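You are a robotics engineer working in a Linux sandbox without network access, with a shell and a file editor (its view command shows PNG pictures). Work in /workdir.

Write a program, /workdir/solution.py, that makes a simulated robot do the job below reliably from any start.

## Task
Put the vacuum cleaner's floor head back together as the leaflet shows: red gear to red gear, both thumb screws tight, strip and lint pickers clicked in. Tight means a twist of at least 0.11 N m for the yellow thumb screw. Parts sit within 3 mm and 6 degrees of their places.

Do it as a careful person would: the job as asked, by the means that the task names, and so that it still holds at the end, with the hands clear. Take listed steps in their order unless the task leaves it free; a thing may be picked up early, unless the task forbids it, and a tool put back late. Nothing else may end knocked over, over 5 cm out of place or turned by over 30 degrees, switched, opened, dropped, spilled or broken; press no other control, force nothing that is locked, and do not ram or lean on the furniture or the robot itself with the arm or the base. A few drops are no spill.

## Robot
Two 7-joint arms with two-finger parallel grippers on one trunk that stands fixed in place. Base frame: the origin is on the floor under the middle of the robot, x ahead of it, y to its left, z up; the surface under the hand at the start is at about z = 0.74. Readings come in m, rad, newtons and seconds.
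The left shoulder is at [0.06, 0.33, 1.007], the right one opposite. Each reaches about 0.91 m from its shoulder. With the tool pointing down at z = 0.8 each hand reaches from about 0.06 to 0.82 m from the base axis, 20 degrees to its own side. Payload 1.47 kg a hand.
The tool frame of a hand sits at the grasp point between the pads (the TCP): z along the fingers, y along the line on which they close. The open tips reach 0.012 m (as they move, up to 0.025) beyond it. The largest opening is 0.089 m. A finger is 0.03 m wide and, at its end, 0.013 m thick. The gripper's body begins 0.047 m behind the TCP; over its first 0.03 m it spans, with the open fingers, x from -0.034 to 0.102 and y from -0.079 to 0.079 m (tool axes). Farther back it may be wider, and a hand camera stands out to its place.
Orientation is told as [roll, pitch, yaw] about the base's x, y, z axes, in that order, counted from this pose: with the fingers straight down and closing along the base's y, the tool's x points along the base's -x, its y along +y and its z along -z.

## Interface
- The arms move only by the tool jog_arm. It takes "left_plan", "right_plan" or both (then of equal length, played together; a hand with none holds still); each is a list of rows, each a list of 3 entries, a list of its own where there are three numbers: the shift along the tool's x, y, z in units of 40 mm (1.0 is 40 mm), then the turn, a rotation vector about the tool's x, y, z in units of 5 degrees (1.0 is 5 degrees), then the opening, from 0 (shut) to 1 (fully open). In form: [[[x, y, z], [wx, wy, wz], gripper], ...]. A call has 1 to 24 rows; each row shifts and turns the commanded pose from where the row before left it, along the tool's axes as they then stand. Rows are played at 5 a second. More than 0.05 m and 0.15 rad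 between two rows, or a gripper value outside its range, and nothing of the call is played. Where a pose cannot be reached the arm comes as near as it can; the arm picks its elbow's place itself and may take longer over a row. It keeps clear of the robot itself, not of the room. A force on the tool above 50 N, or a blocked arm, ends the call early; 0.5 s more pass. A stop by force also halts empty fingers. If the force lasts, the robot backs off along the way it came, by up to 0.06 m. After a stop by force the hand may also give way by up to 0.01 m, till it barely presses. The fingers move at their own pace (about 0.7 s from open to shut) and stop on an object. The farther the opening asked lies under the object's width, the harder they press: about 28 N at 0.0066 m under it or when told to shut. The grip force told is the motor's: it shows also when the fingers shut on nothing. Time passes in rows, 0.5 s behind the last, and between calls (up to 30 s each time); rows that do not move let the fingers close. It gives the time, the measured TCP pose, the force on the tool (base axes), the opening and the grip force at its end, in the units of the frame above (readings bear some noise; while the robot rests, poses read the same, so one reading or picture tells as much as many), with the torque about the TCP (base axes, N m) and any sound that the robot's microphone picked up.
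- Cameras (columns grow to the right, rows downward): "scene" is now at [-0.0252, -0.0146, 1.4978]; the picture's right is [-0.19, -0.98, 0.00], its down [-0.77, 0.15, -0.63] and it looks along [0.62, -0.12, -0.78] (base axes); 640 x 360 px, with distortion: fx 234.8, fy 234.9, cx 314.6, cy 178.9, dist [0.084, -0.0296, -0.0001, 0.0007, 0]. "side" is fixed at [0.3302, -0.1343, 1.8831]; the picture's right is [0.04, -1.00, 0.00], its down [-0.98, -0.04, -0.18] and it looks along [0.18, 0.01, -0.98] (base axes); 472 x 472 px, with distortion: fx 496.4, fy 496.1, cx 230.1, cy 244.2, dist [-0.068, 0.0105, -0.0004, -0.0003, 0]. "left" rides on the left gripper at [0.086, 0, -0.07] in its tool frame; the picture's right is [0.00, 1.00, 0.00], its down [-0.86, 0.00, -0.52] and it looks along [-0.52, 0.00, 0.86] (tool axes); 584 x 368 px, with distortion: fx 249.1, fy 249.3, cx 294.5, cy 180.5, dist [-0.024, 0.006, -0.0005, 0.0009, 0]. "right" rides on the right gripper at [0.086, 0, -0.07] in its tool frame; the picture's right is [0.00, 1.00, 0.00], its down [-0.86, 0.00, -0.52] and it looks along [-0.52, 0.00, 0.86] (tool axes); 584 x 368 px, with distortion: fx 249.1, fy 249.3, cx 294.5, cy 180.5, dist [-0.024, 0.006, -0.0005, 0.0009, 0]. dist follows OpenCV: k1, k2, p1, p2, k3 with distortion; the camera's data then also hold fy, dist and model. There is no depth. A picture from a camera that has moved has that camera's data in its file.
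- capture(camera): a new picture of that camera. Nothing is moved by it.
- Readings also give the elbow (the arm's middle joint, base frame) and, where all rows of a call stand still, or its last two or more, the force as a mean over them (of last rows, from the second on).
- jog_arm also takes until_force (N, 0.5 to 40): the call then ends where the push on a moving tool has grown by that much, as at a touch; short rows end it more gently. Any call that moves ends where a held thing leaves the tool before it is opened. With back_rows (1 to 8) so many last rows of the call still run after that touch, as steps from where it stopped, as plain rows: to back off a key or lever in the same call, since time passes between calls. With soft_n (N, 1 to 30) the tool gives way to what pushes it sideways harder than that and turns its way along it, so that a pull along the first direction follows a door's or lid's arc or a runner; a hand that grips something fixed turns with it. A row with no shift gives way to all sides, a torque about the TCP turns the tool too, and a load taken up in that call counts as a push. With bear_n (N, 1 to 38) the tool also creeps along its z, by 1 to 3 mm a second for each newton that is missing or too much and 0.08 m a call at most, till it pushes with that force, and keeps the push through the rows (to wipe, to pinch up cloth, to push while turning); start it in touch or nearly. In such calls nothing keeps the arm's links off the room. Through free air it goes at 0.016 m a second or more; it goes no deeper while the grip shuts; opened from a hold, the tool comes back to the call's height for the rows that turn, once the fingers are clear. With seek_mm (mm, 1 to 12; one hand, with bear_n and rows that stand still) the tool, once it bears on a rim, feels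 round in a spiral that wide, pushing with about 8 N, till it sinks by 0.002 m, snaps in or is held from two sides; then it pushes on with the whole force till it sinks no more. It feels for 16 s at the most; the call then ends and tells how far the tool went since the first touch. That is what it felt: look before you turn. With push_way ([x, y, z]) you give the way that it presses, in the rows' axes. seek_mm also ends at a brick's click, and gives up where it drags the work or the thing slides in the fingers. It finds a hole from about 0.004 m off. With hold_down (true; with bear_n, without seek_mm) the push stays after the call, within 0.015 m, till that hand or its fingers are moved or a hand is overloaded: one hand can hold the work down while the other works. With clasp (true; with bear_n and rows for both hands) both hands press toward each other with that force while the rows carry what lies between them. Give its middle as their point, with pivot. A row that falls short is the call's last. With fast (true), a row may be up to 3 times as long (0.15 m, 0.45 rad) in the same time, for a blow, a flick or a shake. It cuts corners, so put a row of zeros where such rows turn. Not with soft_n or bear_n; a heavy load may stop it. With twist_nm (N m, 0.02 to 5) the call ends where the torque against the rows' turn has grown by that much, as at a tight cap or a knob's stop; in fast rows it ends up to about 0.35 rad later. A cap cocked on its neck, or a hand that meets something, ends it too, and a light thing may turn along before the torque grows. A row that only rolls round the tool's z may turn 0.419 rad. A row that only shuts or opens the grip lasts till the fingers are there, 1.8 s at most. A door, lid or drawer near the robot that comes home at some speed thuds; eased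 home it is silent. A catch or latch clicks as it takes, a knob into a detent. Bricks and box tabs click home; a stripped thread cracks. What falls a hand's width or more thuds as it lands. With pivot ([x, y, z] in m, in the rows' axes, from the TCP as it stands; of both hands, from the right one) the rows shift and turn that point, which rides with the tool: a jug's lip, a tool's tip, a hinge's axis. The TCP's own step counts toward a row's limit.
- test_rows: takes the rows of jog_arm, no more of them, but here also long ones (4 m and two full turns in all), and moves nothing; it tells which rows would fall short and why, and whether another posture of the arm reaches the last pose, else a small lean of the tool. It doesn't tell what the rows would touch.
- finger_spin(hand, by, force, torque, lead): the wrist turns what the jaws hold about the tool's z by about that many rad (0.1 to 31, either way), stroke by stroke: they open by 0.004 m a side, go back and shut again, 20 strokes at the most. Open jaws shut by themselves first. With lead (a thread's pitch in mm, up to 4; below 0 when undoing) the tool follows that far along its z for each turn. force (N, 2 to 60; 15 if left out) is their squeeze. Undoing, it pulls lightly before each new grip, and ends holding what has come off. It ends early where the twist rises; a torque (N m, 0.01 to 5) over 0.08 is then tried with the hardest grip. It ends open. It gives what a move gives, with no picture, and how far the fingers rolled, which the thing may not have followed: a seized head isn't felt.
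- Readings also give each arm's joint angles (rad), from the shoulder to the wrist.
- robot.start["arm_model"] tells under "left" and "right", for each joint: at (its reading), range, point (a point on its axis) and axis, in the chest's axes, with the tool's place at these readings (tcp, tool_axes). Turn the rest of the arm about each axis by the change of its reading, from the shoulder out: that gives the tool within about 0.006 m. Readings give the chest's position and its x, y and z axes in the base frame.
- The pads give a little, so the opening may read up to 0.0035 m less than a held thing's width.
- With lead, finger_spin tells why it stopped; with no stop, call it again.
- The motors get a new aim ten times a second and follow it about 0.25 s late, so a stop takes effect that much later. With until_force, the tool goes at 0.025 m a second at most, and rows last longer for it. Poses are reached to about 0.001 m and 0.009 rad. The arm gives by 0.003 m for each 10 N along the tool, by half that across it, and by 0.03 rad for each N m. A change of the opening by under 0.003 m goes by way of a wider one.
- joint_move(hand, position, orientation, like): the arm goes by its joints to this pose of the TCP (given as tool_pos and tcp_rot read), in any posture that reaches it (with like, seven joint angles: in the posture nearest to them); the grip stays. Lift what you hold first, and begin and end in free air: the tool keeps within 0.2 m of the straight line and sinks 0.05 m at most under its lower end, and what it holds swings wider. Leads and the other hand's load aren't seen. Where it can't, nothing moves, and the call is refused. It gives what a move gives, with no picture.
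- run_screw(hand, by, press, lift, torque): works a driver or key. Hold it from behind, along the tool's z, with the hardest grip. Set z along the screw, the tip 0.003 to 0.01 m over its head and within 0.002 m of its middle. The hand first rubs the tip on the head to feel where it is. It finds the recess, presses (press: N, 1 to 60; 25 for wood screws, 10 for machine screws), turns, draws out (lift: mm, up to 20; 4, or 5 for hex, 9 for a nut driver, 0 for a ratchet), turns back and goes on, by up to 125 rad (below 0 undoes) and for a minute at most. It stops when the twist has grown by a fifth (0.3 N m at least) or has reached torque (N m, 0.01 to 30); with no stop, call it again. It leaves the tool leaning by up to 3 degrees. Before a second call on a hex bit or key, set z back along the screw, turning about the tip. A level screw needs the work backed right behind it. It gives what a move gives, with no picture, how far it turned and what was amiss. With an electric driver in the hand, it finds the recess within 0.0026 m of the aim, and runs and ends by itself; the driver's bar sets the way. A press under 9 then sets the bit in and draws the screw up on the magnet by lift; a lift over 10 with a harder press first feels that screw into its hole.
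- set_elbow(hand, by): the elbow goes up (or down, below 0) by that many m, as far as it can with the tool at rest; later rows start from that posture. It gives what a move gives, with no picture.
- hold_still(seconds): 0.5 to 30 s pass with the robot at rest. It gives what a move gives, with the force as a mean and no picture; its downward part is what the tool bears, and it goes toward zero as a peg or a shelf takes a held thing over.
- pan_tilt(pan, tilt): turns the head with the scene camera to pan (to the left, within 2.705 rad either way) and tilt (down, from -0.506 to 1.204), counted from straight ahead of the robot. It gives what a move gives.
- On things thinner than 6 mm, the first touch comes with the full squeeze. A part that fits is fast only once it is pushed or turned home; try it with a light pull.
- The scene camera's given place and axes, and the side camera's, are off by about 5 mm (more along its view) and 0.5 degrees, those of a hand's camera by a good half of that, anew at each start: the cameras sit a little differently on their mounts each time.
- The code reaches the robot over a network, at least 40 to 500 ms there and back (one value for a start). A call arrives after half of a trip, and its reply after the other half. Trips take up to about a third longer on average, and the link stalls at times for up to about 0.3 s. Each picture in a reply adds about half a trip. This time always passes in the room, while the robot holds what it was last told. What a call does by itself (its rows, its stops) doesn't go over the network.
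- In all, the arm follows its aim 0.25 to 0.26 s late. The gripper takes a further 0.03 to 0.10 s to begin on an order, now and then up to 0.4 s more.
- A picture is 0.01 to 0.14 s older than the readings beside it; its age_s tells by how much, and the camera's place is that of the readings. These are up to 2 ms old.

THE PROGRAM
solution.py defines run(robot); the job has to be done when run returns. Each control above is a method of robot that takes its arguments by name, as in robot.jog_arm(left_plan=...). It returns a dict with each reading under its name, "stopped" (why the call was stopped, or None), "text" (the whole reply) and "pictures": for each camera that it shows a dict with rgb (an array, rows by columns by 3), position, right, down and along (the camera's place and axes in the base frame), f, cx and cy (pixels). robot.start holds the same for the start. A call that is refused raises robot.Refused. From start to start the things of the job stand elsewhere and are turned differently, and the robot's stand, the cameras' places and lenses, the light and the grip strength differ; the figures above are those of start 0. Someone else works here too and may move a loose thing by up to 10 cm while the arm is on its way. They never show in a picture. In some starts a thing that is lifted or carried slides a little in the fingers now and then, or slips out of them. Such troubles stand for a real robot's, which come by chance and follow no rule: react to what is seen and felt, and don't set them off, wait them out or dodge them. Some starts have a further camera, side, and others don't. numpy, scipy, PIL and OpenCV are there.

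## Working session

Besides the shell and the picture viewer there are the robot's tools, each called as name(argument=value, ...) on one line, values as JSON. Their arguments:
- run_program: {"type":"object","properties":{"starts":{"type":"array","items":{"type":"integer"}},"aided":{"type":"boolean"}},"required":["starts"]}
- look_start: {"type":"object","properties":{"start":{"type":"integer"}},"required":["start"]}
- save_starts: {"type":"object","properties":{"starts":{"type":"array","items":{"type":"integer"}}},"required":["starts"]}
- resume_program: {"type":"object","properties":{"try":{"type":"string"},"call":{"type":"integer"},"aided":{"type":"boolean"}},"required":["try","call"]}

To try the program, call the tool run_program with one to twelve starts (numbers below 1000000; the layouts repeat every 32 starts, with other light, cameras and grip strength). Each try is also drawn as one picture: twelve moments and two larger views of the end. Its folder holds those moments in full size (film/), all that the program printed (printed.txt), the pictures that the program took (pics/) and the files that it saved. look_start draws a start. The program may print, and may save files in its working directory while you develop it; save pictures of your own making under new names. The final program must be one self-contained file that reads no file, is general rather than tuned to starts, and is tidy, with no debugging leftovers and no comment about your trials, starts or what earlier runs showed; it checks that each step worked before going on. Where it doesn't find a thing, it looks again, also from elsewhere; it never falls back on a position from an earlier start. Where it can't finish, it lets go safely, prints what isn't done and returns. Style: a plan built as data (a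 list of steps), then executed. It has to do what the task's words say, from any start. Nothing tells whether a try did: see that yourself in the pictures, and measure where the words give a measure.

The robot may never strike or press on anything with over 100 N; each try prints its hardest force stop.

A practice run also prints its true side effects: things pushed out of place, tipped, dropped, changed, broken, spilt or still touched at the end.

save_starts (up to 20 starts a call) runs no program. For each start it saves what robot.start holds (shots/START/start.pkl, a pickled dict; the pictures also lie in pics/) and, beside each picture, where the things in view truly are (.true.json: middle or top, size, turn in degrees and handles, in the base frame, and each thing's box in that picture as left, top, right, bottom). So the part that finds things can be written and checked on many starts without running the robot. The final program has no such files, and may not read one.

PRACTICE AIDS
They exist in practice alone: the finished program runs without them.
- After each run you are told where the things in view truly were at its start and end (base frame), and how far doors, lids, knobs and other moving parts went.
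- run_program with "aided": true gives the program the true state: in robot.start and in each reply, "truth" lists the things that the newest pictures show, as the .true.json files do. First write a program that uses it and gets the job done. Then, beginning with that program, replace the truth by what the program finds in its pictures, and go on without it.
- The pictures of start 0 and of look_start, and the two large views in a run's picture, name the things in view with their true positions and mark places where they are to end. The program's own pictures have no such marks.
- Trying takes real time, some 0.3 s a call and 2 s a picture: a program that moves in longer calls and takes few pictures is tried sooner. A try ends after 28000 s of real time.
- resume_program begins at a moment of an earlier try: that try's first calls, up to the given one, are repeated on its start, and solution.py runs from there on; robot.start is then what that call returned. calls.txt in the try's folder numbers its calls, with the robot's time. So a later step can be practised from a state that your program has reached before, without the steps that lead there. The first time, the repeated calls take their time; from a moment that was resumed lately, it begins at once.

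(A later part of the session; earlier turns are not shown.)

run_program(starts=[120,121,122,124,125,127,109,100,103,107,112,118])

```text
start 120: the program ran to its end; ended at 1202 s after 687 calls; force stops 0; side effects: none; picture: runs/029_start120/film.png
truly, at the start (base frame, m): vacuum head housing middle [0.489, -0.052, 0.757], turned -93.0 degrees; brush roller middle [0.7, -0.056, 0.77], turned -88.0 degrees; sole plate middle [0.518, -0.383, 0.749], turned -25.0 degrees; white bearing block middle [0.386, 0.177, 0.755], turned -136.0 degrees; grey wheel middle [0.619, 0.308, 0.768], turned -88.0 degrees; white bearing block middle [0.432, 0.123, 0.755], turned -98.0 degrees; grey wheel middle [0.622, 0.239, 0.768], turned -88.0 degrees; rubber strip middle [0.649, -0.058, 0.754], turned -88.0 degrees; yellow thumb screw middle [0.497, 0.126, 0.752], turned -92.0 degrees; red lint picker middle [0.402, 0.298, 0.747], turned 154.0 degrees; yellow thumb screw middle [0.625, 0.129, 0.752], turned -163.0 degrees; red lint picker middle [0.701, 0.205, 0.747], turned 4.0 degrees; roller stand middle [0.679, -0.057, 0.756], turned -88.0 degrees; wheel holder middle [0.597, 0.273, 0.755], turned -88.0 degrees; leaflet middle [0.89, 0.016, 0.873], turned -84.0 degrees
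truly, at the end (base frame, m): vacuum head housing middle [0.485, -0.045, 0.757], turned -93.0 degrees; brush roller middle [0.421, -0.041, 0.768], turned -93.0 degrees; sole plate middle [0.457, -0.043, 0.776], turned -93.0 degrees; white bearing block middle [0.415, -0.158, 0.759], turned -93.0 degrees; grey wheel middle [0.501, 0.009, 0.77], turned -93.0 degrees; white bearing block middle [0.427, 0.075, 0.759], turned -93.0 degrees; grey wheel middle [0.496, -0.101, 0.77], turned -93.0 degrees; rubber strip middle [0.459, -0.043, 0.786], turned -93.0 degrees; yellow thumb screw middle [0.493, -0.157, 0.775], turned -111.0 degrees; red lint picker middle [0.5, -0.024, 0.784], turned 87.0 degrees; yellow thumb screw middle [0.504, 0.065, 0.775], turned 180.0 degrees; red lint picker middle [0.497, -0.067, 0.784], turned 87.0 degrees
Step 1: find the parts
Step 2: bearing blocks into their sockets
Step 3: roller into the blocks, red gear to red gear
Step 4: wheels into their forks
  the part slipped out of the fingers
Step 5: sole plate onto the housing
Step 6: thumb screws in and tight
Step 7: strip clicked into its channel
Step 8: lint pickers clicked into their pockets
The floor head is together.

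start 121: the program ran to its end; ended at 1235 s after 675 calls; force stops 0; side effects: none; picture: runs/029_start121/film.png
truly, at the start (base frame, m): vacuum head housing middle [0.562, -0.068, 0.757], turned -91.0 degrees; brush roller middle [0.762, -0.041, 0.77], turned -93.0 degrees; sole plate middle [0.626, -0.425, 0.749], turned -46.0 degrees; white bearing block middle [0.48, 0.189, 0.755], turned -103.0 degrees; grey wheel middle [0.681, 0.259, 0.768], turned -101.0 degrees; white bearing block middle [0.507, 0.328, 0.755], turned 176.0 degrees; grey wheel middle [0.667, 0.19, 0.768], turned -101.0 degrees; rubber strip middle [0.71, -0.039, 0.754], turned -93.0 degrees; yellow thumb screw middle [0.414, 0.196, 0.752], turned 44.0 degrees; red lint picker middle [0.559, 0.119, 0.747], turned -5.0 degrees; yellow thumb screw middle [0.764, 0.207, 0.752], turned 129.0 degrees; red lint picker middle [0.482, 0.113, 0.747], turned -159.0 degrees; roller stand middle [0.74, -0.04, 0.756], turned -93.0 degrees; wheel holder middle [0.651, 0.229, 0.755], turned -101.0 degrees
truly, at the end (base frame, m): vacuum head housing middle [0.56, -0.066, 0.757], turned -91.0 degrees; brush roller middle [0.495, -0.064, 0.768], turned -91.0 degrees; sole plate middle [0.532, -0.065, 0.776], turned -91.0 degrees; white bearing block middle [0.493, -0.181, 0.759], turned -91.0 degrees; grey wheel middle [0.574, -0.011, 0.77], turned -91.0 degrees; white bearing block middle [0.497, 0.052, 0.759], turned -91.0 degrees; grey wheel middle [0.571, -0.121, 0.77], turned -91.0 degrees; rubber strip middle [0.534, -0.065, 0.786], turned -91.0 degrees; yellow thumb screw middle [0.571, -0.177, 0.775], turned 21.0 degrees; red lint picker middle [0.573, -0.088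, 0.784], turned -91.0 degrees; yellow thumb screw middle [0.575, 0.045, 0.775], turned 93.0 degrees; red lint picker middle [0.574, -0.045, 0.784], turned -91.0 degrees
Step 1: find the parts
Step 2: bearing blocks into their sockets
Step 3: roller into the blocks, red gear to red gear
Step 4: wheels into their forks
Step 5: sole plate onto the housing
Step 6: thumb screws in and tight
Step 7: strip clicked into its channel
Step 8: lint pickers clicked into their pockets
The floor head is together.

start 122: the program ran to its end; ended at 1161 s after 656 calls; force stops 0; side effects: none; picture: runs/029_start122/film.png
truly, at the start (base frame, m): vacuum head housing middle [0.555, -0.1, 0.757], turned -90.0 degrees; brush roller middle [0.772, -0.095, 0.77], turned -89.0 degrees; sole plate middle [0.628, -0.45, 0.749], turned 55.0 degrees; white bearing block middle [0.497, 0.095, 0.755], turned 135.0 degrees; grey wheel middle [0.65, 0.186, 0.768], turned -95.0 degrees; white bearing block middle [0.495, 0.157, 0.755], turned 160.0 degrees; grey wheel middle [0.643, 0.116, 0.768], turned -95.0 degrees; rubber strip middle [0.721, -0.096, 0.754], turned -89.0 degrees; yellow thumb screw middle [0.751, 0.098, 0.752], turned -127.0 degrees; red lint picker middle [0.44, 0.075, 0.747], turned -98.0 degrees; yellow thumb screw middle [0.716, 0.301, 0.752], turned -42.0 degrees; red lint picker middle [0.766, 0.221, 0.747], turned -80.0 degrees; wheel holder middle [0.623, 0.153, 0.755], turned -95.0 degrees
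truly, at the end (base frame, m): vacuum head housing middle [0.553, -0.103, 0.757], turned -90.0 degrees; brush roller middle [0.488, -0.103, 0.768], turned -90.0 degrees; sole plate middle [0.525, -0.103, 0.776], turned -90.0 degrees; white bearing block middle [0.488, -0.219, 0.759], turned 90.0 degrees; grey wheel middle [0.566, -0.048, 0.77], turned -90.0 degrees; white bearing block middle [0.489, 0.015, 0.759], turned 90.0 degrees; grey wheel middle [0.566, -0.158, 0.77], turned -90.0 degrees; rubber strip middle [0.528, -0.103, 0.786], turned -90.0 degrees; yellow thumb screw middle [0.566, -0.214, 0.775], turned -152.0 degrees; red lint picker middle [0.567, -0.081, 0.784], turned -90.0 degrees; yellow thumb screw middle [0.567, 0.008, 0.775], turned -61.0 degrees; red lint picker middle [0.566, -0.124, 0.784], turned -90.0 degrees
Step 1: find the parts
Step 2: bearing blocks into their sockets
Step 3: roller into the blocks, red gear to red gear
Step 4: wheels into their forks
Step 5: sole plate onto the housing
Step 6: thumb screws in and tight
Step 7: strip clicked into its channel
Step 8: lint pickers clicked into their pockets
The floor head is together.

start 124: the program ran to its end; ended at 1175 s after 712 calls; force stops 0; side effects: none; picture: runs/029_start124/film.png
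truly, at the start (base frame, m): vacuum head housing middle [0.543, -0.168, 0.757], turned -88.0 degrees; brush roller middle [0.764, -0.189, 0.77], turned -86.0 degrees; sole plate middle [0.546, -0.473, 0.749], turned 89.0 degrees; white bearing block middle [0.476, 0.276, 0.755], turned 132.0 degrees; grey wheel middle [0.703, 0.12, 0.768], turned -94.0 degrees; white bearing block middle [0.557, 0.108, 0.755], turned -124.0 degrees; grey wheel middle [0.699, 0.05, 0.768], turned -94.0 degrees; rubber strip middle [0.713, -0.193, 0.754], turned -86.0 degrees; yellow thumb screw middle [0.728, 0.218, 0.752], turned -94.0 degrees; red lint picker middle [0.493, 0.116, 0.747], turned -58.0 degrees; yellow thumb screw middle [0.771, 0.097, 0.752], turned -136.0 degrees; red lint picker middle [0.591, 0.249, 0.747], turned 57.0 degrees; roller stand middle [0.743, -0.19, 0.756], turned -86.0 degrees
truly, at the end (base frame, m): vacuum head housing middle [0.543, -0.17, 0.757], turned -88.0 degrees; brush roller middle [0.478, -0.171, 0.768], turned -88.0 degrees; sole plate middle [0.515, -0.171, 0.776], turned -88.0 degrees; white bearing block middle [0.474, -0.055, 0.759], turned 92.0 degrees; grey wheel middle [0.554, -0.114, 0.77], turned -88.0 degrees; white bearing block middle [0.483, -0.289, 0.759], turned -88.0 degrees; grey wheel middle [0.558, -0.224, 0.77], turned -88.0 degrees; rubber strip middle [0.518, -0.171, 0.786], turned -88.0 degrees; yellow thumb screw middle [0.552, -0.058, 0.775], turned -111.0 degrees; red lint picker middle [0.558, -0.191, 0.784], turned -88.0 degrees; yellow thumb screw middle [0.561, -0.28, 0.775], turned -151.0 degrees; red lint picker middle [0.556, -0.148, 0.784], turned 92.0 degrees
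Step 1: find the parts
Step 2: bearing blocks into their sockets
Step 3: roller into the blocks, red gear to red gear
  the right hand was held up on its way: stopped in row 1 (right hand): the held thing left the tool; the commanded pose is now the measured one
Step 4: wheels into their forks
Step 5: sole plate onto the housing
Step 6: thumb screws in and tight
Step 7: strip clicked into its channel
Step 8: lint pickers clicked into their pockets
The floor head is together.

start 125: the program ran to its end; ended at 1227 s after 657 calls; force stops 0; side effects: none; picture: runs/029_start125/film.png
truly, at the start (base frame, m): vacuum head housing middle [0.569, -0.153, 0.757], turned -89.0 degrees; brush roller middle [0.757, -0.15, 0.77], turned -90.0 degrees; sole plate middle [0.639, -0.488, 0.749], turned -105.0 degrees; white bearing block middle [0.637, 0.302, 0.755], turned -17.0 degrees; grey wheel middle [0.667, 0.161, 0.768], turned -90.0 degrees; white bearing block middle [0.586, 0.249, 0.755], turned 89.0 degrees; grey wheel middle [0.667, 0.091, 0.768], turned -90.0 degrees; rubber strip middle [0.705, -0.15, 0.754], turned -90.0 degrees; yellow thumb screw middle [0.747, 0.182, 0.752], turned 112.0 degrees; red lint picker middle [0.533, 0.048, 0.747], turned -138.0 degrees; yellow thumb screw middle [0.461, 0.039, 0.752], turned 89.0 degrees; red lint picker middle [0.502, 0.122, 0.747], turned 96.0 degrees; wheel holder middle [0.644, 0.126, 0.755], turned -90.0 degrees; roller stand middle [0.735, -0.15, 0.756], turned -90.0 degrees
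truly, at the end (base frame, m): vacuum head housing middle [0.565, -0.147, 0.757], turned -89.0 degrees; brush roller middle [0.5, -0.148, 0.768], turned -89.0 degrees; sole plate middle [0.536, -0.147, 0.776], turned -89.0 degrees; white bearing block middle [0.502, -0.265, 0.759], turned 91.0 degrees; grey wheel middle [0.577, -0.091, 0.77], turned -89.0 degrees; white bearing block middle [0.498, -0.031, 0.759], turned 91.0 degrees; grey wheel middle [0.579, -0.201, 0.77], turned -89.0 degrees; rubber strip middle [0.539, -0.147, 0.786], turned -89.0 degrees; yellow thumb screw middle [0.576, -0.036, 0.775], turned 91.0 degrees; red lint picker middle [0.578, -0.125, 0.784], turned -89.0 degrees; yellow thumb screw middle [0.58, -0.258, 0.775], turned 72.0 degrees; red lint picker middle [0.578, -0.168, 0.784], turned 91.0 degrees
Step 1: find the parts
Step 2: bearing blocks into their sockets
Step 3: roller into the blocks, red gear to red gear
Step 4: wheels into their forks
Step 5: sole plate onto the housing
Step 6: thumb screws in and tight
Step 7: strip clicked into its channel
Step 8: lint pickers clicked into their pockets
  the lint picker is not where it was
The floor head is together.

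start 127: the program ran to its end; ended at 1501 s after 868 calls; force stops 0; side effects: none; picture: runs/029_start127/film.png
truly, at the start (base frame, m): vacuum head housing middle [0.492, -0.115, 0.757], turned -96.0 degrees; brush roller middle [0.723, -0.096, 0.77], turned -86.0 degrees; sole plate middle [0.566, -0.428, 0.749], turned -10.0 degrees; white bearing block middle [0.407, 0.103, 0.755], turned 135.0 degrees; grey wheel middle [0.652, 0.21, 0.768], turned -92.0 degrees; white bearing block middle [0.532, 0.166, 0.755], turned 96.0 degrees; grey wheel middle [0.65, 0.14, 0.768], turned -92.0 degrees; rubber strip middle [0.672, -0.1, 0.754], turned -86.0 degrees; yellow thumb screw middle [0.484, 0.341, 0.752], turned -8.0 degrees; red lint picker middle [0.439, 0.237, 0.747], turned -45.0 degrees; yellow thumb screw middle [0.534, 0.106, 0.752], turned 121.0 degrees; red lint picker middle [0.499, 0.291, 0.747], turned -125.0 degrees; wheel holder middle [0.628, 0.176, 0.755], turned -92.0 degrees; roller stand middle [0.702, -0.098, 0.756], turned -86.0 degrees
truly, at the end (base frame, m): vacuum head housing middle [0.487, -0.114, 0.757], turned -93.0 degrees; brush roller middle [0.422, -0.108, 0.768], turned -93.0 degrees; sole plate middle [0.459, -0.111, 0.776], turned -93.0 degrees; white bearing block middle [0.43, 0.007, 0.759], turned 87.0 degrees; grey wheel middle [0.504, -0.06, 0.77], turned -94.0 degrees; white bearing block middle [0.416, -0.226, 0.759], turned -93.0 degrees; grey wheel middle [0.497, -0.17, 0.77], turned -93.0 degrees; rubber strip middle [0.462, -0.112, 0.786], turned -93.0 degrees; yellow thumb screw middle [0.507, -0.004, 0.775], turned -27.0 degrees; red lint picker middle [0.499, -0.135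, 0.784], turned -94.0 degrees; yellow thumb screw middle [0.494, -0.225, 0.775], turned 102.0 degrees; red lint picker middle [0.502, -0.092, 0.784], turned -94.0 degrees
Step 1: find the parts
Step 2: bearing blocks into their sockets
  the part slipped out of the fingers
Step 3: roller into the blocks, red gear to red gear
Step 4: wheels into their forks
Step 5: sole plate onto the housing
  the sole plate is not where it was
Step 6: thumb screws in and tight
Step 7: strip clicked into its channel
Step 8: lint pickers clicked into their pockets
The floor head is together.

start 109: the program ran to its end; ended at 1668 s after 898 calls; force stops 0; side effects: none; picture: runs/029_start109/film.png
truly, at the start (base frame, m): vacuum head housing middle [0.54, -0.195, 0.757], turned -98.0 degrees; brush roller middle [0.755, -0.179, 0.77], turned -92.0 degrees; sole plate middle [0.576, -0.524, 0.749], turned -16.0 degrees; white bearing block middle [0.679, 0.206, 0.755], turned 50.0 degrees; grey wheel middle [0.653, 0.096, 0.768], turned -111.0 degrees; white bearing block middle [0.829, -0.043, 0.755], turned 175.0 degrees; grey wheel middle [0.627, 0.031, 0.768], turned -111.0 degrees; rubber strip middle [0.703, -0.177, 0.754], turned -92.0 degrees; yellow thumb screw middle [0.457, 0.15, 0.752], turned 93.0 degrees; red lint picker middle [0.776, 0.076, 0.747], turned -9.0 degrees; yellow thumb screw middle [0.519, 0.193, 0.752], turned -13.0 degrees; red lint picker middle [0.499, 0.029, 0.747], turned -24.0 degrees; roller stand middle [0.733, -0.178, 0.756], turned -92.0 degrees; wheel holder middle [0.618, 0.072, 0.755], turned -111.0 degrees; leaflet middle [0.929, -0.293, 0.873], turned -87.0 degrees
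truly, at the end (base frame, m): vacuum head housing middle [0.54, -0.195, 0.757], turned -98.0 degrees; brush roller middle [0.755, -0.179, 0.77], turned -92.0 degrees; sole plate middle [0.576, -0.524, 0.749], turned -16.0 degrees; white bearing block middle [0.679, 0.206, 0.755], turned 50.0 degrees; grey wheel middle [0.653, 0.096, 0.768], turned -111.0 degrees; white bearing block middle [0.829, -0.043, 0.755], turned 175.0 degrees; grey wheel middle [0.627, 0.031, 0.768], turned -111.0 degrees; rubber strip middle [0.703, -0.177, 0.754], turned -92.0 degrees; yellow thumb screw middle [0.457, 0.15, 0.752], turned 93.0 degrees; red lint picker middle [0.776, 0.076, 0.747], turned -9.0 degrees; yellow thumb screw middle [0.519, 0.193, 0.752], turned -13.0 degrees; red lint picker middle [0.499, 0.029, 0.747], turned -24.0 degrees
Step 1: find the parts
  the housing does not show as expected
  the housing does not show as expected
  the housing does not show as expected
  the housing does not show as expected
  the housing does not show as expected
  the housing does not show as expected
  the housing does not show as expected
  the housing does not show as expected
  the housing does not show as expected
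  the housing does not show as expected
  the housing does not show as expected
  the housing does not show as expected
  the housing does not show as expected
  the housing does not show as expected
  the housing does not show as expected
  the housing does not show as expected
Not done: find the parts; bearing blocks into their sockets; roller into the blocks, red gear to red gear; wheels into their forks; sole plate onto the housing; thumb screws in and tight; strip clicked into its channel; lint pickers clicked into their pockets

start 100: the program ran to its end; ended at 1136 s after 649 calls; force stops 0; side effects: none; picture: runs/029_start100/film.png
truly, at the start (base frame, m): vacuum head housing middle [0.5, -0.246, 0.757], turned -93.0 degrees; brush roller middle [0.717, -0.277, 0.77], turned -89.0 degrees; sole plate middle [0.551, -0.582, 0.749], turned -29.0 degrees; white bearing block middle [0.387, 0.024, 0.755], turned 178.0 degrees; grey wheel middle [0.616, 0.038, 0.768], turned -96.0 degrees; white bearing block middle [0.474, 0.023, 0.755], turned 35.0 degrees; grey wheel middle [0.609, -0.032, 0.768], turned -96.0 degrees; rubber strip middle [0.666, -0.278, 0.754], turned -89.0 degrees; yellow thumb screw middle [0.799, 0.0, 0.752], turned -161.0 degrees; red lint picker middle [0.439, 0.007, 0.747], turned -93.0 degrees; yellow thumb screw middle [0.704, -0.06, 0.752], turned -18.0 degrees; red lint picker middle [0.489, -0.043, 0.747], turned 37.0 degrees; wheel holder middle [0.589, 0.005, 0.755], turned -96.0 degrees
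truly, at the end (base frame, m): vacuum head housing middle [0.503, -0.248, 0.757], turned -93.0 degrees; brush roller middle [0.438, -0.244, 0.768], turned -93.0 degrees; sole plate middle [0.475, -0.247, 0.776], turned -93.0 degrees; white bearing block middle [0.432, -0.362, 0.759], turned 87.0 degrees; grey wheel middle [0.513, -0.303, 0.77], turned -93.0 degrees; white bearing block middle [0.444, -0.128, 0.759], turned 87.0 degrees; grey wheel middle [0.519, -0.194, 0.77], turned -93.0 degrees; rubber strip middle [0.477, -0.247, 0.786], turned -93.0 degrees; yellow thumb screw middle [0.522, -0.138, 0.775], turned 179.0 degrees; red lint picker middle [0.517, -0.228, 0.784], turned -93.0 degrees; yellow thumb screw middle [0.51, -0.36, 0.775], turned -41.0 degrees; red lint picker middle [0.515, -0.271, 0.784], turned 87.0 degrees
Step 1: find the parts
Step 2: bearing blocks into their sockets
Step 3: roller into the blocks, red gear to red gear
Step 4: wheels into their forks
Step 5: sole plate onto the housing
Step 6: thumb screws in and tight
Step 7: strip clicked into its channel
Step 8: lint pickers clicked into their pockets
The floor head is together.

start 103: the program ran to its end; ended at 1408 s after 666 calls; force stops 0; side effects: none; picture: runs/029_start103/film.png
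truly, at the start (base frame, m): vacuum head housing middle [0.459, -0.116, 0.757], turned -91.0 degrees; brush roller middle [0.731, -0.09, 0.755], turned 91.0 degrees; sole plate middle [0.524, -0.445, 0.749], turned 163.0 degrees; white bearing block middle [0.344, 0.252, 0.755], turned 27.0 degrees; grey wheel middle [0.609, 0.17, 0.768], turned -98.0 degrees; white bearing block middle [0.492, 0.16, 0.755], turned 25.0 degrees; grey wheel middle [0.598, 0.101, 0.768], turned -98.0 degrees; rubber strip middle [0.615, -0.156, 0.754], turned -85.0 degrees; yellow thumb screw middle [0.457, 0.091, 0.752], turned 48.0 degrees; red lint picker middle [0.409, 0.124, 0.747], turned -177.0 degrees; yellow thumb screw middle [0.426, 0.317, 0.752], turned 163.0 degrees; red lint picker middle [0.32, -0.019, 0.747], turned 94.0 degrees; roller stand middle [0.645, -0.154, 0.756], turned -85.0 degrees; wheel holder middle [0.58, 0.139, 0.755], turned -98.0 degrees; leaflet middle [0.843, -0.174, 0.873], turned -94.0 degrees
truly, at the end (base frame, m): vacuum head housing middle [0.455, -0.116, 0.757], turned -91.0 degrees; brush roller middle [0.39, -0.114, 0.768], turned -91.0 degrees; sole plate middle [0.427, -0.115, 0.776], turned -91.0 degrees; white bearing block middle [0.388, -0.232, 0.759], turned 89.0 degrees; grey wheel middle [0.467, -0.171, 0.77], turned -91.0 degrees; white bearing block middle [0.393, 0.002, 0.759], turned 89.0 degrees; grey wheel middle [0.469, -0.061, 0.77], turned -91.0 degrees; rubber strip middle [0.43, -0.115, 0.786], turned -91.0 degrees; yellow thumb screw middle [0.466, -0.227, 0.775], turned 26.0 degrees; red lint picker middle [0.469, -0.095, 0.784], turned -91.0 degrees; yellow thumb screw middle [0.471, -0.005, 0.775], turned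 147.0 degrees; red lint picker middle [0.468, -0.138, 0.784], turned 89.0 degrees
Step 1: find the parts
Step 2: bearing blocks into their sockets
Step 3: roller into the blocks, red gear to red gear
Step 4: wheels into their forks
Step 5: sole plate onto the housing
Step 6: thumb screws in and tight
Step 7: strip clicked into its channel
Step 8: lint pickers clicked into their pockets
The floor head is together.

start 107: the program ran to its end; ended at 1455 s after 819 calls; force stops 0; side effects: none; picture: runs/029_start107/film.png
truly, at the start (base frame, m): vacuum head housing middle [0.549, -0.191, 0.757], turned -94.0 degrees; brush roller middle [0.77, -0.182, 0.77], turned -85.0 degrees; sole plate middle [0.647, -0.525, 0.749], turned 121.0 degrees; white bearing block middle [0.699, 0.194, 0.755], turned 120.0 degrees; grey wheel middle [0.701, 0.101, 0.768], turned -88.0 degrees; white bearing block middle [0.795, 0.045, 0.755], turned 152.0 degrees; grey wheel middle [0.704, 0.031, 0.768], turned -88.0 degrees; rubber strip middle [0.719, -0.187, 0.754], turned -85.0 degrees; yellow thumb screw middle [0.81, 0.119, 0.752], turned 168.0 degrees; red lint picker middle [0.51, -0.002, 0.747], turned 153.0 degrees; yellow thumb screw middle [0.537, 0.131, 0.752], turned 105.0 degrees; red lint picker middle [0.552, 0.042, 0.747], turned 23.0 degrees; wheel holder middle [0.679, 0.065, 0.755], turned -88.0 degrees
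truly, at the end (base frame, m): vacuum head housing middle [0.55, -0.187, 0.757], turned -94.0 degrees; brush roller middle [0.485, -0.181, 0.768], turned -95.0 degrees; sole plate middle [0.522, -0.185, 0.776], turned -94.0 degrees; white bearing block middle [0.494, -0.066, 0.759], turned 86.0 degrees; grey wheel middle [0.567, -0.134, 0.77], turned -94.0 degrees; white bearing block middle [0.476, -0.299, 0.759], turned 85.0 degrees; grey wheel middle [0.559, -0.243, 0.77], turned -94.0 degrees; rubber strip middle [0.524, -0.185, 0.786], turned -95.0 degrees; yellow thumb screw middle [0.571, -0.078, 0.775], turned 144.0 degrees; red lint picker middle [0.565, -0.167, 0.784], turned 86.0 degrees; yellow thumb screw middle [0.554, -0.299, 0.775], turned 80.0 degrees; red lint picker middle [0.562, -0.21, 0.784], turned -95.0 degrees
Step 1: find the parts
  the housing does not show as expected
Step 2: bearing blocks into their sockets
Step 3: roller into the blocks, red gear to red gear
Step 4: wheels into their forks
Step 5: sole plate onto the housing
Step 6: thumb screws in and tight
Step 7: strip clicked into its channel
Step 8: lint pickers clicked into their pockets
  the lint picker is not where it was
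The floor head is together.

start 112: the program ran to its end; ended at 1123 s after 670 calls; force stops 0; side effects: none; picture: runs/029_start112/film.png
truly, at the start (base frame, m): vacuum head housing middle [0.49, -0.123, 0.757], turned -79.0 degrees; brush roller middle [0.583, -0.312, 0.755], turned -177.0 degrees; sole plate middle [0.605, -0.529, 0.749], turned -12.0 degrees; white bearing block middle [0.637, 0.285, 0.755], turned -123.0 degrees; grey wheel middle [0.629, 0.155, 0.768], turned -90.0 degrees; white bearing block middle [0.505, 0.096, 0.755], turned -73.0 degrees; grey wheel middle [0.629, 0.085, 0.768], turned -90.0 degrees; rubber strip middle [0.658, -0.151, 0.754], turned -89.0 degrees; yellow thumb screw middle [0.464, 0.277, 0.752], turned -43.0 degrees; red lint picker middle [0.523, 0.17, 0.747], turned 60.0 degrees; yellow thumb screw middle [0.711, 0.048, 0.752], turned 127.0 degrees; red lint picker middle [0.444, 0.084, 0.747], turned -72.0 degrees; wheel holder middle [0.605, 0.12, 0.755], turned -90.0 degrees; roller stand middle [0.688, -0.15, 0.756], turned -89.0 degrees
truly, at the end (base frame, m): vacuum head housing middle [0.486, -0.115, 0.757], turned -77.0 degrees; brush roller middle [0.422, -0.128, 0.768], turned -77.0 degrees; sole plate middle [0.458, -0.121, 0.776], turned -77.0 degrees; white bearing block middle [0.396, -0.015, 0.759], turned -77.0 degrees; grey wheel middle [0.486, -0.059, 0.77], turned -77.0 degrees; white bearing block middle [0.448, -0.243, 0.759], turned -77.0 degrees; grey wheel middle [0.51, -0.166, 0.77], turned -77.0 degrees; rubber strip middle [0.461, -0.12, 0.786], turned -77.0 degrees; yellow thumb screw middle [0.474, -0.004, 0.775], turned -66.0 degrees; red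 lint picker middle [0.494, -0.091, 0.784], turned 103.0 degrees; yellow thumb screw middle [0.523, -0.22, 0.775], turned 107.0 degrees; red lint picker middle [0.503, -0.133, 0.784], turned -77.0 degrees
Step 1: find the parts
Step 2: bearing blocks into their sockets
Step 3: roller into the blocks, red gear to red gear
Step 4: wheels into their forks
Step 5: sole plate onto the housing
Step 6: thumb screws in and tight
Step 7: strip clicked into its channel
Step 8: lint pickers clicked into their pockets
The floor head is together.

start 118: the program ran to its end; ended at 1361 s after 706 calls; force stops 0; side effects: none; picture: runs/029_start118/film.png
truly, at the start (base frame, m): vacuum head housing middle [0.519, -0.136, 0.757], turned 119.0 degrees; brush roller middle [0.775, -0.187, 0.77], turned -92.0 degrees; sole plate middle [0.595, -0.511, 0.749], turned 102.0 degrees; white bearing block middle [0.841, 0.039, 0.755], turned -151.0 degrees; grey wheel middle [0.679, 0.155, 0.768], turned -90.0 degrees; white bearing block middle [0.633, 0.266, 0.755], turned -32.0 degrees; grey wheel middle [0.679, 0.085, 0.768], turned -90.0 degrees; rubber strip middle [0.723, -0.185, 0.754], turned -92.0 degrees; yellow thumb screw middle [0.735, 0.103, 0.752], turned -134.0 degrees; red lint picker middle [0.564, 0.086, 0.747], turned 52.0 degrees; yellow thumb screw middle [0.551, 0.146, 0.752], turned -123.0 degrees; red lint picker middle [0.422, 0.088, 0.747], turned -10.0 degrees; roller stand middle [0.753, -0.187, 0.756], turned -92.0 degrees; wheel holder middle [0.655, 0.12, 0.755], turned -90.0 degrees; leaflet middle [0.95, -0.207, 0.873], turned -86.0 degrees
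truly, at the end (base frame, m): vacuum head housing middle [0.518, -0.13, 0.757], turned 116.0 degrees; brush roller middle [0.577, -0.102, 0.768], turned 116.0 degrees; sole plate middle [0.544, -0.117, 0.776], turned 115.0 degrees; white bearing block middle [0.627, -0.208, 0.759], turned 115.0 degrees; grey wheel middle [0.483, -0.086, 0.77], turned -64.0 degrees; white bearing block middle [0.526, 0.003, 0.759], turned -64.0 degrees; grey wheel middle [0.53, -0.186, 0.77], turned -64.0 degrees; rubber strip middle [0.541, -0.118, 0.786], turned -65.0 degrees; yellow thumb screw middle [0.458, -0.035, 0.775], turned -158.0 degrees; red lint picker middle [0.515, -0.155, 0.784], turned 115.0 degrees; yellow thumb screw middle [0.554, -0.236, 0.775], turned -149.0 degrees; red lint picker middle [0.497, -0.116, 0.784], turned -65.0 degrees
Step 1: find the parts
Step 2: bearing blocks into their sockets
Step 3: roller into the blocks, red gear to red gear
Step 4: wheels into their forks
Step 5: sole plate onto the housing
Step 6: thumb screws in and tight
Step 7: strip clicked into its channel
Step 8: lint pickers clicked into their pockets
The floor head is together.
```

```bash
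cd /workdir; ls runs/029_start109/ runs/029_start109/pics | head -60; head -30 runs/029_start109/calls.txt | cut -c1-200; grep -n "does not show as expected" -r src
```

```text
runs/029_start109/:
calls.txt
film
film.png
pics
printed.txt
solution.py

runs/029_start109/pics:
000_left.json
000_left.png
000_right.json
000_right.png
000_scene.json
000_scene.png
000_side.json
000_side.png
017_right.json
017_right.png
024_right.json
024_right.png
036_right.json
036_right.png
042_right.json
042_right.png
048_right.json
048_right.png
054_right.json
054_right.png
060_right.json
060_right.png
067_right.json
067_right.png
073_right.json
073_right.png
079_right.json
079_right.png
086_right.json
086_right.png
093_right.json
093_right.png
100_right.json
100_right.png
107_right.json
107_right.png
118_right.json
118_right.png
124_right.json
124_right.png
130_right.json
130_right.png
136_right.json
136_right.png
141_right.json
141_right.png
148_right.json
148_right.png
155_right.json
155_right.png
161_right.json
1 0.3 s test_rows
2 3.9 s jog_arm
3 6.2 s joint_move
4 6.5 s test_rows
5 9.2 s jog_arm
6 11.3 s joint_move
7 11.7 s test_rows
8 17.3 s jog_arm
9 20.8 s jog_arm
10 21.8 s jog_arm
11 23.3 s set_elbow
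12 24.6 s jog_arm
13 24.9 s capture
14 25.5 s test_rows
15 28.4 s jog_arm
16 29.5 s jog_arm
17 30.7 s set_elbow
18 31.9 s jog_arm
19 32.3 s capture
20 32.8 s test_rows
21 38.5 s jog_arm
22 42.0 s jog_arm
23 46.4 s joint_move
24 46.8 s test_rows
25 49.8 s jog_arm
26 50.9 s jog_arm
27 52.2 s jog_arm
28 52.5 s capture
29 55.8 s test_rows
30 57.3 s jog_arm
src/h_bench.py:241:        raise Trouble('the housing does not show as expected')
```

View /workdir/runs/029_start109/film.png

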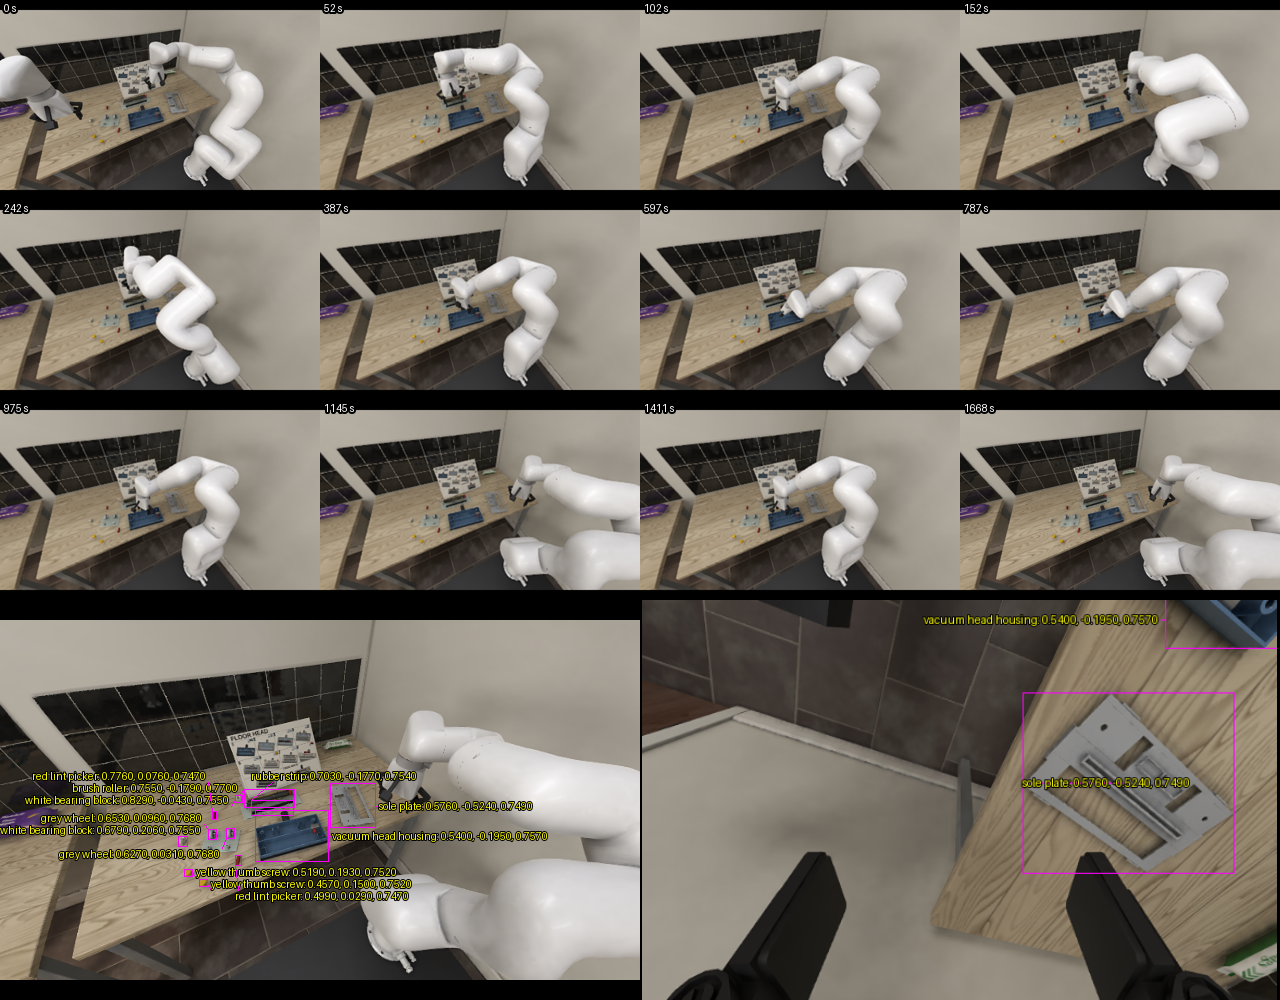

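```bash
cd /workdir; sed -n 1,330p src/h_bench.py
```

```text
# ------------------------------------------------------------------ the bench and what lies on it

TABLE = 0.74
LADEN, UNLADEN = (13.0, 25.0), (38.0, 85.0)   # mm to a row, and least height over the table
HEADROOM = 12.0                                # mm over the things
PARKING = {'left': tool_pose((0.28, 0.52, 1.0), 70), 'right': tool_pose((0.32, -0.50, 1.0), -70)}
PARKED_JOINTS = (-35, -40, 0, 140, 0, 80, -125)
OVERVIEWS = {     # x and y looked at, distance, slant
    'right': [(0.56, -0.50, 0.38, 12), (0.84, -0.17, 0.47, 45), (0.50, -0.12, 0.38, 12)],
    'left': [(0.52, 0.28, 0.30, 15), (0.72, 0.10, 0.30, 25), (0.40, 0.06, 0.30, 10)]}
MOUNT_VIEWS = [(40, 45), (130, 10), (260, 25), (80, 30), (310, 40), (180, 5)]   # yaw from the arm's line, slant
CLOSE_VIEWS = [(30, 30), (130, 22), (280, 28), (80, 35), (330, 35), (190, 10)]
FAR_VIEWS = [[(35, 15), (340, 25)], [(115, 20), (270, 20)]]
HUNTING_GROUND = [np.array([x, y, TABLE]) for x in (0.34, 0.54, 0.74) for y in (-0.64, -0.40, -0.16, 0.08, 0.32)]


class Thing:
    """A thing on the bench; one that sits in a place made for it goes wherever its base goes."""

    def __init__(self, kind, where, base=None):
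        self.kind, self.base = kind, base
        self.pose = where
        self.felt, self.sounds = False, ''   # whether a finger has tried its seat, and what it has sounded like

    @property
    def pose(self):
        return self.base.pose @ self.local if self.base else self.local

    @pose.setter
    def pose(self, where):
        self.local = inverse(self.base.pose) @ where if self.base else where

    @property
    def centre(self):
        return apply(self.pose, self.kind.shape.centre)

    @property
    def body(self):
        return self.kind.shape, self.pose


class Load:
    """A part in a hand; held is its pose in the tool frame, seen the same as the camera renders it."""

    def __init__(self, kind, width, held, origin):
        self.kind, self.width, self.origin = kind, width, origin
        self.held, self.seen, self.marks = held, held, None

    def _fit(self, view, reach, swing):
        found = fit([view], self.kind.shape, view.tool @ self.seen, (reach, 0.4, reach, 0.4, swing, 0.4),
                    frame=view.tool @ shift(z=20))
        return Fit(inverse(view.tool) @ found.pose, found.score)

    def _support(self, view, seen):
        """How many of the edges in memory show where this pose puts them, from 0 to 1."""
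        points, normals, offsets = self.marks
        pixels = view.project(apply(view.tool @ seen, points)) + offsets[:, None] * normals
        misses, strength = view.nearest_steps(pixels, normals, 1.8)
        return np.mean((strength > 0.04) * np.exp(-(misses / 0.6) ** 2))

    def memorise(self, view):
        """Learns how the part looks as it is held."""
        self.seen = self._fit(view, 2, 2).pose
        points, pixels, normals = view.edges(self.kind.shape, view.tool @ self.seen)
        offsets, strength = view.nearest_steps(pixels, normals, 1.8)
        strong = strength >= min(0.08, np.median(strength))
        self.marks = points[strong], normals[strong], offsets[strong]
        note('memorise', delta(self.seen, self.held))  #dev

    def follow(self, view):
        """Takes in how far the part has slid in the fingers."""
        now, score = self._fit(view, 5, 9)
        gain = self._support(view, now) - self._support(view, self.seen)
        note('follow', delta(now, self.seen), 'score %.2f gain %.2f of %.2f' % (score, gain, self._support(view, now)))  #dev
        if score > LIKELY and gain > 0.08:
            self.held, self.seen = now @ inverse(self.seen) @ self.held, now
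            self.memorise(view)


class Bench:
    """Knows where things are, looks for them, and moves the hands among them."""

    def __init__(self, robot):
        self.arms = [Arm(robot, 'right'), Arm(robot, 'left')]
        self.table = TABLE
        self.things, self.tight, self.overview = [], [], []
        self.span = (-np.inf, np.inf)   # how far the table surely reaches to the right and to the left
        self.vouched = False            # whether the housing was found again since the last part went in
        self.last_seen = {}             # where things of a missing kind were
        self.missed = []                # Things that a close look or a grasp did not bear out
        self.dragged = []               # where parts were drawn from, and which way
        self.deadline = np.inf          # the time by which the step in hand is given up

    @property
    def time(self):
        return max(arm.reply['t'] for arm in self.arms)

    def all(self, kind):
        return [thing for thing in self.things if thing.kind is kind]

    def missing(self, kind):
        return kind.count - len(self.all(kind))

    def bodies(self, *left_out):
        return [thing.body for thing in self.things if thing not in left_out]

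    @property
    def housing(self):
        return self.all(HOUSING)[0]

    def forget(self, thing):
        """Counts a thing as missing, with all that sits on it."""
        for one in [one for one in self.things if thing in (one, one.base)]:
            self.things.remove(one)
            self.last_seen[one.kind.name] = one.centre

    # -- moving

    def clearing(self, aim, carried, least):
        """The lowest height of a tool pose at which the carried shapes pass over the table and its things."""
        points = np.vstack([apply(aim @ held, shape.points[::3]) for shape, held in carried])
        below = np.full(len(points), self.table + least * MM)
        for shape, where in self.bodies(*self.all(LEAFLET)):
            back = inverse(where)
            over = crosses(apply(back, points * (1, 1, 0)), apply(back, where[:3, 3] + 100 * UP),
                           shape.centre, (shape.high - shape.low) / 2 + 15 * MM)
            below[over] = np.maximum(below[over], apply(where, shape.points[::5])[:, 2].max() + HEADROOM * MM)
        return aim[2, 3] + (below - points[:, 2]).max()

    def _way(self, arm, goal, carried, spin, back):
        """Aims that lead to over the goal, no farther out than x = back, and those that descend to it."""
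        step, least = LADEN if arm.load else UNLADEN
        first, second = (moved(T, (min(back - T[0, 3], 0), 0, 0)) for T in (arm.aim, goal))
        aims = ([arm.aim] + arm.line(arm.aim, first, step) + arm.line(first, second, step, spin)
                + arm.line(second, goal, step))
        heights = np.array([max(self.clearing(arm.drawn_in(T), carried, least), min(arm.aim[2, 3], goal[2, 3]))
                            for T in aims])
        heights[[0, -1]] = np.maximum(heights[[0, -1]], (arm.aim[2, 3], goal[2, 3]))
        rows = np.arange(len(aims))
        heights = (heights - 0.7 * step * MM * np.maximum(abs(rows - rows[:, None]) - 1, 0)).max(axis=1)
        aims = [arm.drawn_in(moved(T, UP * (height - T[2, 3]))) for T, height in zip(aims, heights)]
        return arm.line(arm.aim, aims[0], step) + aims[1:], arm.line(aims[-1], goal, 0.7 * step)

    def _route(self, arm, goal, opening, beyond):
        """Aims that lead over the things and past the leaflet to the goal, from where beyond is in reach."""
        carried = arm.carried(opening)
        leaflets = [leaflet.body for leaflet in self.all(LEAFLET)]
        backs = [np.inf] + [where[0, 3] - room for _, where in leaflets for room in (0.13, 0.24)]
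        for _, spin in arm.wrist_spins(goal):
            ways = functools.lru_cache(lambda back: self._way(arm, goal, carried, spin, back))
            for margin, back in itertools.product((12, 2), backs):
                across, descent = ways(back)
                if not any(touches(shape, T @ held, leaflets, margin) for T in across for shape, held in carried):
                    if arm.can_follow(across + descent + arm.line(goal, beyond) + [beyond]):
                        return across, descent
                    break
        arm.shunned.append(beyond)
        raise Trouble(f'the {arm.side} hand finds no way')

    def go(self, arm, goal, opening=None, beyond=None):
        """Brings a hand to the goal, while the other one waits aside."""
        for other in self.arms:
            if other is not arm:
                self.park(other)
        if arm.wound and not arm.load:
            self.park(arm)
        self.travel(arm, goal, opening, beyond)
        arm.raise_elbow()

    def park(self, arm):
        parking = PARKING[arm.side]
        if not agree(arm.aim, parking, 30, 10):
            try:
                self.travel(arm, parking)
            except Trouble:
                arm.move(arm.drawn_in(moved(arm.aim, UP * max(parking[2, 3] - arm.aim[2, 3], 0))), 20, until_force=15)
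        if arm.wound:
            arm.shunned = []
        if abs(arm.joints[2]) > 20 or not agree(arm.aim, parking, 30, 10):
            arm.swing(parking, PARKED_JOINTS)
        if not agree(arm.aim, parking, 150, 180):
            raise Trouble(f'the {arm.side} hand does not get out of the way')

    def travel(self, arm, goal, opening=None, beyond=None):
        goal = arm.drawn_in(goal)
        over, descent = self._route(arm, goal, opening or 0, goal if beyond is None else beyond)
        stopped = arm.play(over + descent if opening is None else over)
        if opening is not None and not stopped:
            arm.asked = opening
            stopped = arm.play(descent + [goal])
        if stopped or not agree(arm.pose, goal, 10, 4):
            raise Trouble(f'the {arm.side} hand was held up on its way: {stopped}')

    def glance(self, arm, target, distance, facing, slant):
        """A view of the target; facing is the camera's yaw from the line that leads there from the shoulder."""
        bearing = np.degrees(np.arctan2(*(target - arm.shoulder)[1::-1]))
        yaw = bearing + facing * (1 if arm.side == 'left' else -1)
        goal = arm.drawn_in(viewpoint(target, distance, yaw, slant))
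        goal[2, 3] = max(goal[2, 3], self.clearing(goal, arm.carried(FULL_OPENING), 55))
        self.go(arm, goal, FULL_OPENING)
        return arm.look()

    def glances(self, target, distance, sides):
        """Views of the target from those of the sides (facing and slant) that the nearer hand gets to."""
        arm = min(self.arms, key=lambda one: np.linalg.norm(target - one.shoulder)
                  + np.linalg.norm(target - one.aim[:3, 3]) / 5)
        for facing, slant in sides:
            try:
                yield self.glance(arm, target, distance, facing, slant)
            except Trouble:
                continue

    # -- looking

    def look_over(self, arm):
        views = []
        for x, y, distance, slant in OVERVIEWS[arm.side]:
            self.go(arm, viewpoint(np.array([x, y, self.table]), distance, 0, slant), FULL_OPENING)
            views.append(arm.look())
        arm.lens.learn_wood(views, self.table)
        self.overview += views

    def calibrate(self, arm):
        """Learns how a hand's camera is mounted, and where the housing is, from three sides."""
        views = []
        for facing, slant in MOUNT_VIEWS:
            try:
                views.append(self.glance(arm, self.housing.pose[:3, 3] + 25 * MM * UP, 0.2, facing, slant))
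            except Trouble:
                continue
            if len(views) >= 3:
                where, score = fit_mount(views[-3:], HOUSING.shape, self.housing.pose, (10, 10, 0, 0, 0, 3))
                note('mount', arm.side, show(arm.lens.mount), 'H', show(where), '%.2f' % score)  #dev
                if score > 0.55:
                    self.housing.pose = where
                    return
        arm.lens.mount = np.eye(4)
        self.forget(self.housing)
        raise Trouble('the housing does not show as expected')

    def spot(self, kind, views, area, least=SURE):
        """Adds those missing things of a kind that the views show upright. Returns whether all are known."""
        self._admit(self._in_nests(kind, views), LIKELY)
        if self.missing(kind) and kind is LEAFLET:
            where, score = search_leaflet(views, self.table, self.bodies())
            self._admit([(score, Thing(kind, where))], LIKELY)
        elif self.missing(kind):
            fits = search(views, kind, self.table, area, self.bodies(), self.missing(kind))
            self._admit([(score, Thing(kind, where)) for where, score in fits], least)
        return not self.missing(kind)

    def _in_nests(self, kind, views):
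        """Scores and Things for a kind's nests."""
        base_kind, nests = NESTS.get(kind.name, (None, []))
        spread, found = (5 if is_small(kind) else 8, 3, 0, 0, 0, 2), []
        for base, nest in itertools.product(self.all(base_kind), nests):
            where, score = recognise(views, kind, base.pose @ nest, spread, self.bodies(), base.pose @ nest)
            found.append((score * LIKELY / NESTED if kind is WHEEL else score, Thing(kind, where, base)))
        return found

    def _trust(self, score, thing):
        """A score, lowered for grasps that missed this pose, raised for a stand that shows where it did before."""
        kind = thing.kind
        misses = sum(other.kind is kind and same_pose(kind, thing.pose, other.pose, 8, 20) for other in self.missed)
        again = kind.name not in PARTS and np.linalg.norm(thing.centre - self.last_seen.get(kind.name, 0)) < 5 * MM
        return score * 0.8 ** misses * (1.4 if again else 1.0)

    def _admit(self, candidates, least):
        """Adds the best of the candidates (scores and Things) that are missing. Returns one left in doubt, if any."""
        for score, thing in sorted(((self._trust(*one), one[1]) for one in candidates), key=lambda one: -one[0]):
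            kind = thing.kind
            apart = all(np.linalg.norm(other.centre - thing.centre) > 11 * MM for other in self.all(kind))
            if self.missing(kind) and apart:
                if score > least or score > 0.2: note('admit' if score > least else 'doubt', kind.name, show(thing.pose), 'nest' * bool(thing.base), '%.2f' % score)  #dev
                if score > least:
                    self.things.append(thing)
                elif score > 0.25:
                    self.last_seen.setdefault(kind.name, thing.centre)
                    return thing
        return None

    def _inspect(self, kind, lead):
        """Scores and Things for a part near a lead, seen closely from three sides."""
        views = list(itertools.islice(self.glances(lead[:3, 3], 0.16 if is_small(kind) else 0.28, CLOSE_VIEWS), 3))
        if len(views) < 2:
            return []
        note('inspect', kind.name, show(lead))  #dev
        nested = [(1.15 * score, thing) for score, thing in self._in_nests(kind, views)]
        fits = sorted(identify(views, kind, lead, self.table, self.bodies()), key=lambda found: -found.score)
        return nested + [(score, Thing(kind, where)) for where, score in fits]

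    def _whereabouts(self, kind):
        return self.last_seen.get(kind.name, WORK_AREA[0]) * (1, 1, 0) + self.table * UP

    def _sweep(self, kind, sides):
        """Views from ever more places, each with its area, while a thing of the kind is missing.

        A stand that is made for the kind is checked on the way.
        """
        near, distance = self._whereabouts(kind), 0.27 if is_small(kind) or kind is HOLDER else 0.38
        base_kind, _ = NESTS.get(kind.name, (None, []))
        for target in [near] + sorted(HUNTING_GROUND, key=lambda target: np.linalg.norm(target - near)):
            for view in itertools.islice(self.glances(target, distance, sides), 1 if self.missing(kind) else 0):
                for base in self.all(base_kind):
                    if view.clear(apply(base.pose, base.kind.shape.points), self.bodies(base)).mean() > 0.5:
                        self.confirm(base, view)
                if base_kind:
                    self.hunt(base_kind)
                yield view, (target, (0.8 * distance, 0.8 * distance))

    def _seek_upright(self, kind, sides):
        """Sweeps the bench for upright things; a stand is found with the parts that sit on it."""
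        for view, area in self._sweep(kind, sides):
            if self.spot(kind, [view], area, BEYOND_DOUBT if is_small(kind) else SURE):
                for name in (name for name, (base_kind, _) in NESTS.items() if base_kind is kind):
                    self._admit(self._in_nests(PARTS[name], [view]), SURE)

    def _look_again(self, kind, candidates, least):
        """Inspects the best of the doubtful candidates anew, and follows it while it rolls. Returns the others."""
        doubted = self._admit(candidates, np.inf)
        for _ in range(4):
            if not doubted:
                break
            last = doubted.centre
            candidates = [one for one in candidates if np.linalg.norm(one[1].centre - last) > 20 * MM]
            doubted = self._admit(self._inspect(kind, pose(last) @ turn(z=yaw_of(doubted.pose))), least)
            if doubted and np.linalg.norm(doubted.centre - last) < 3 * MM:
                break
```

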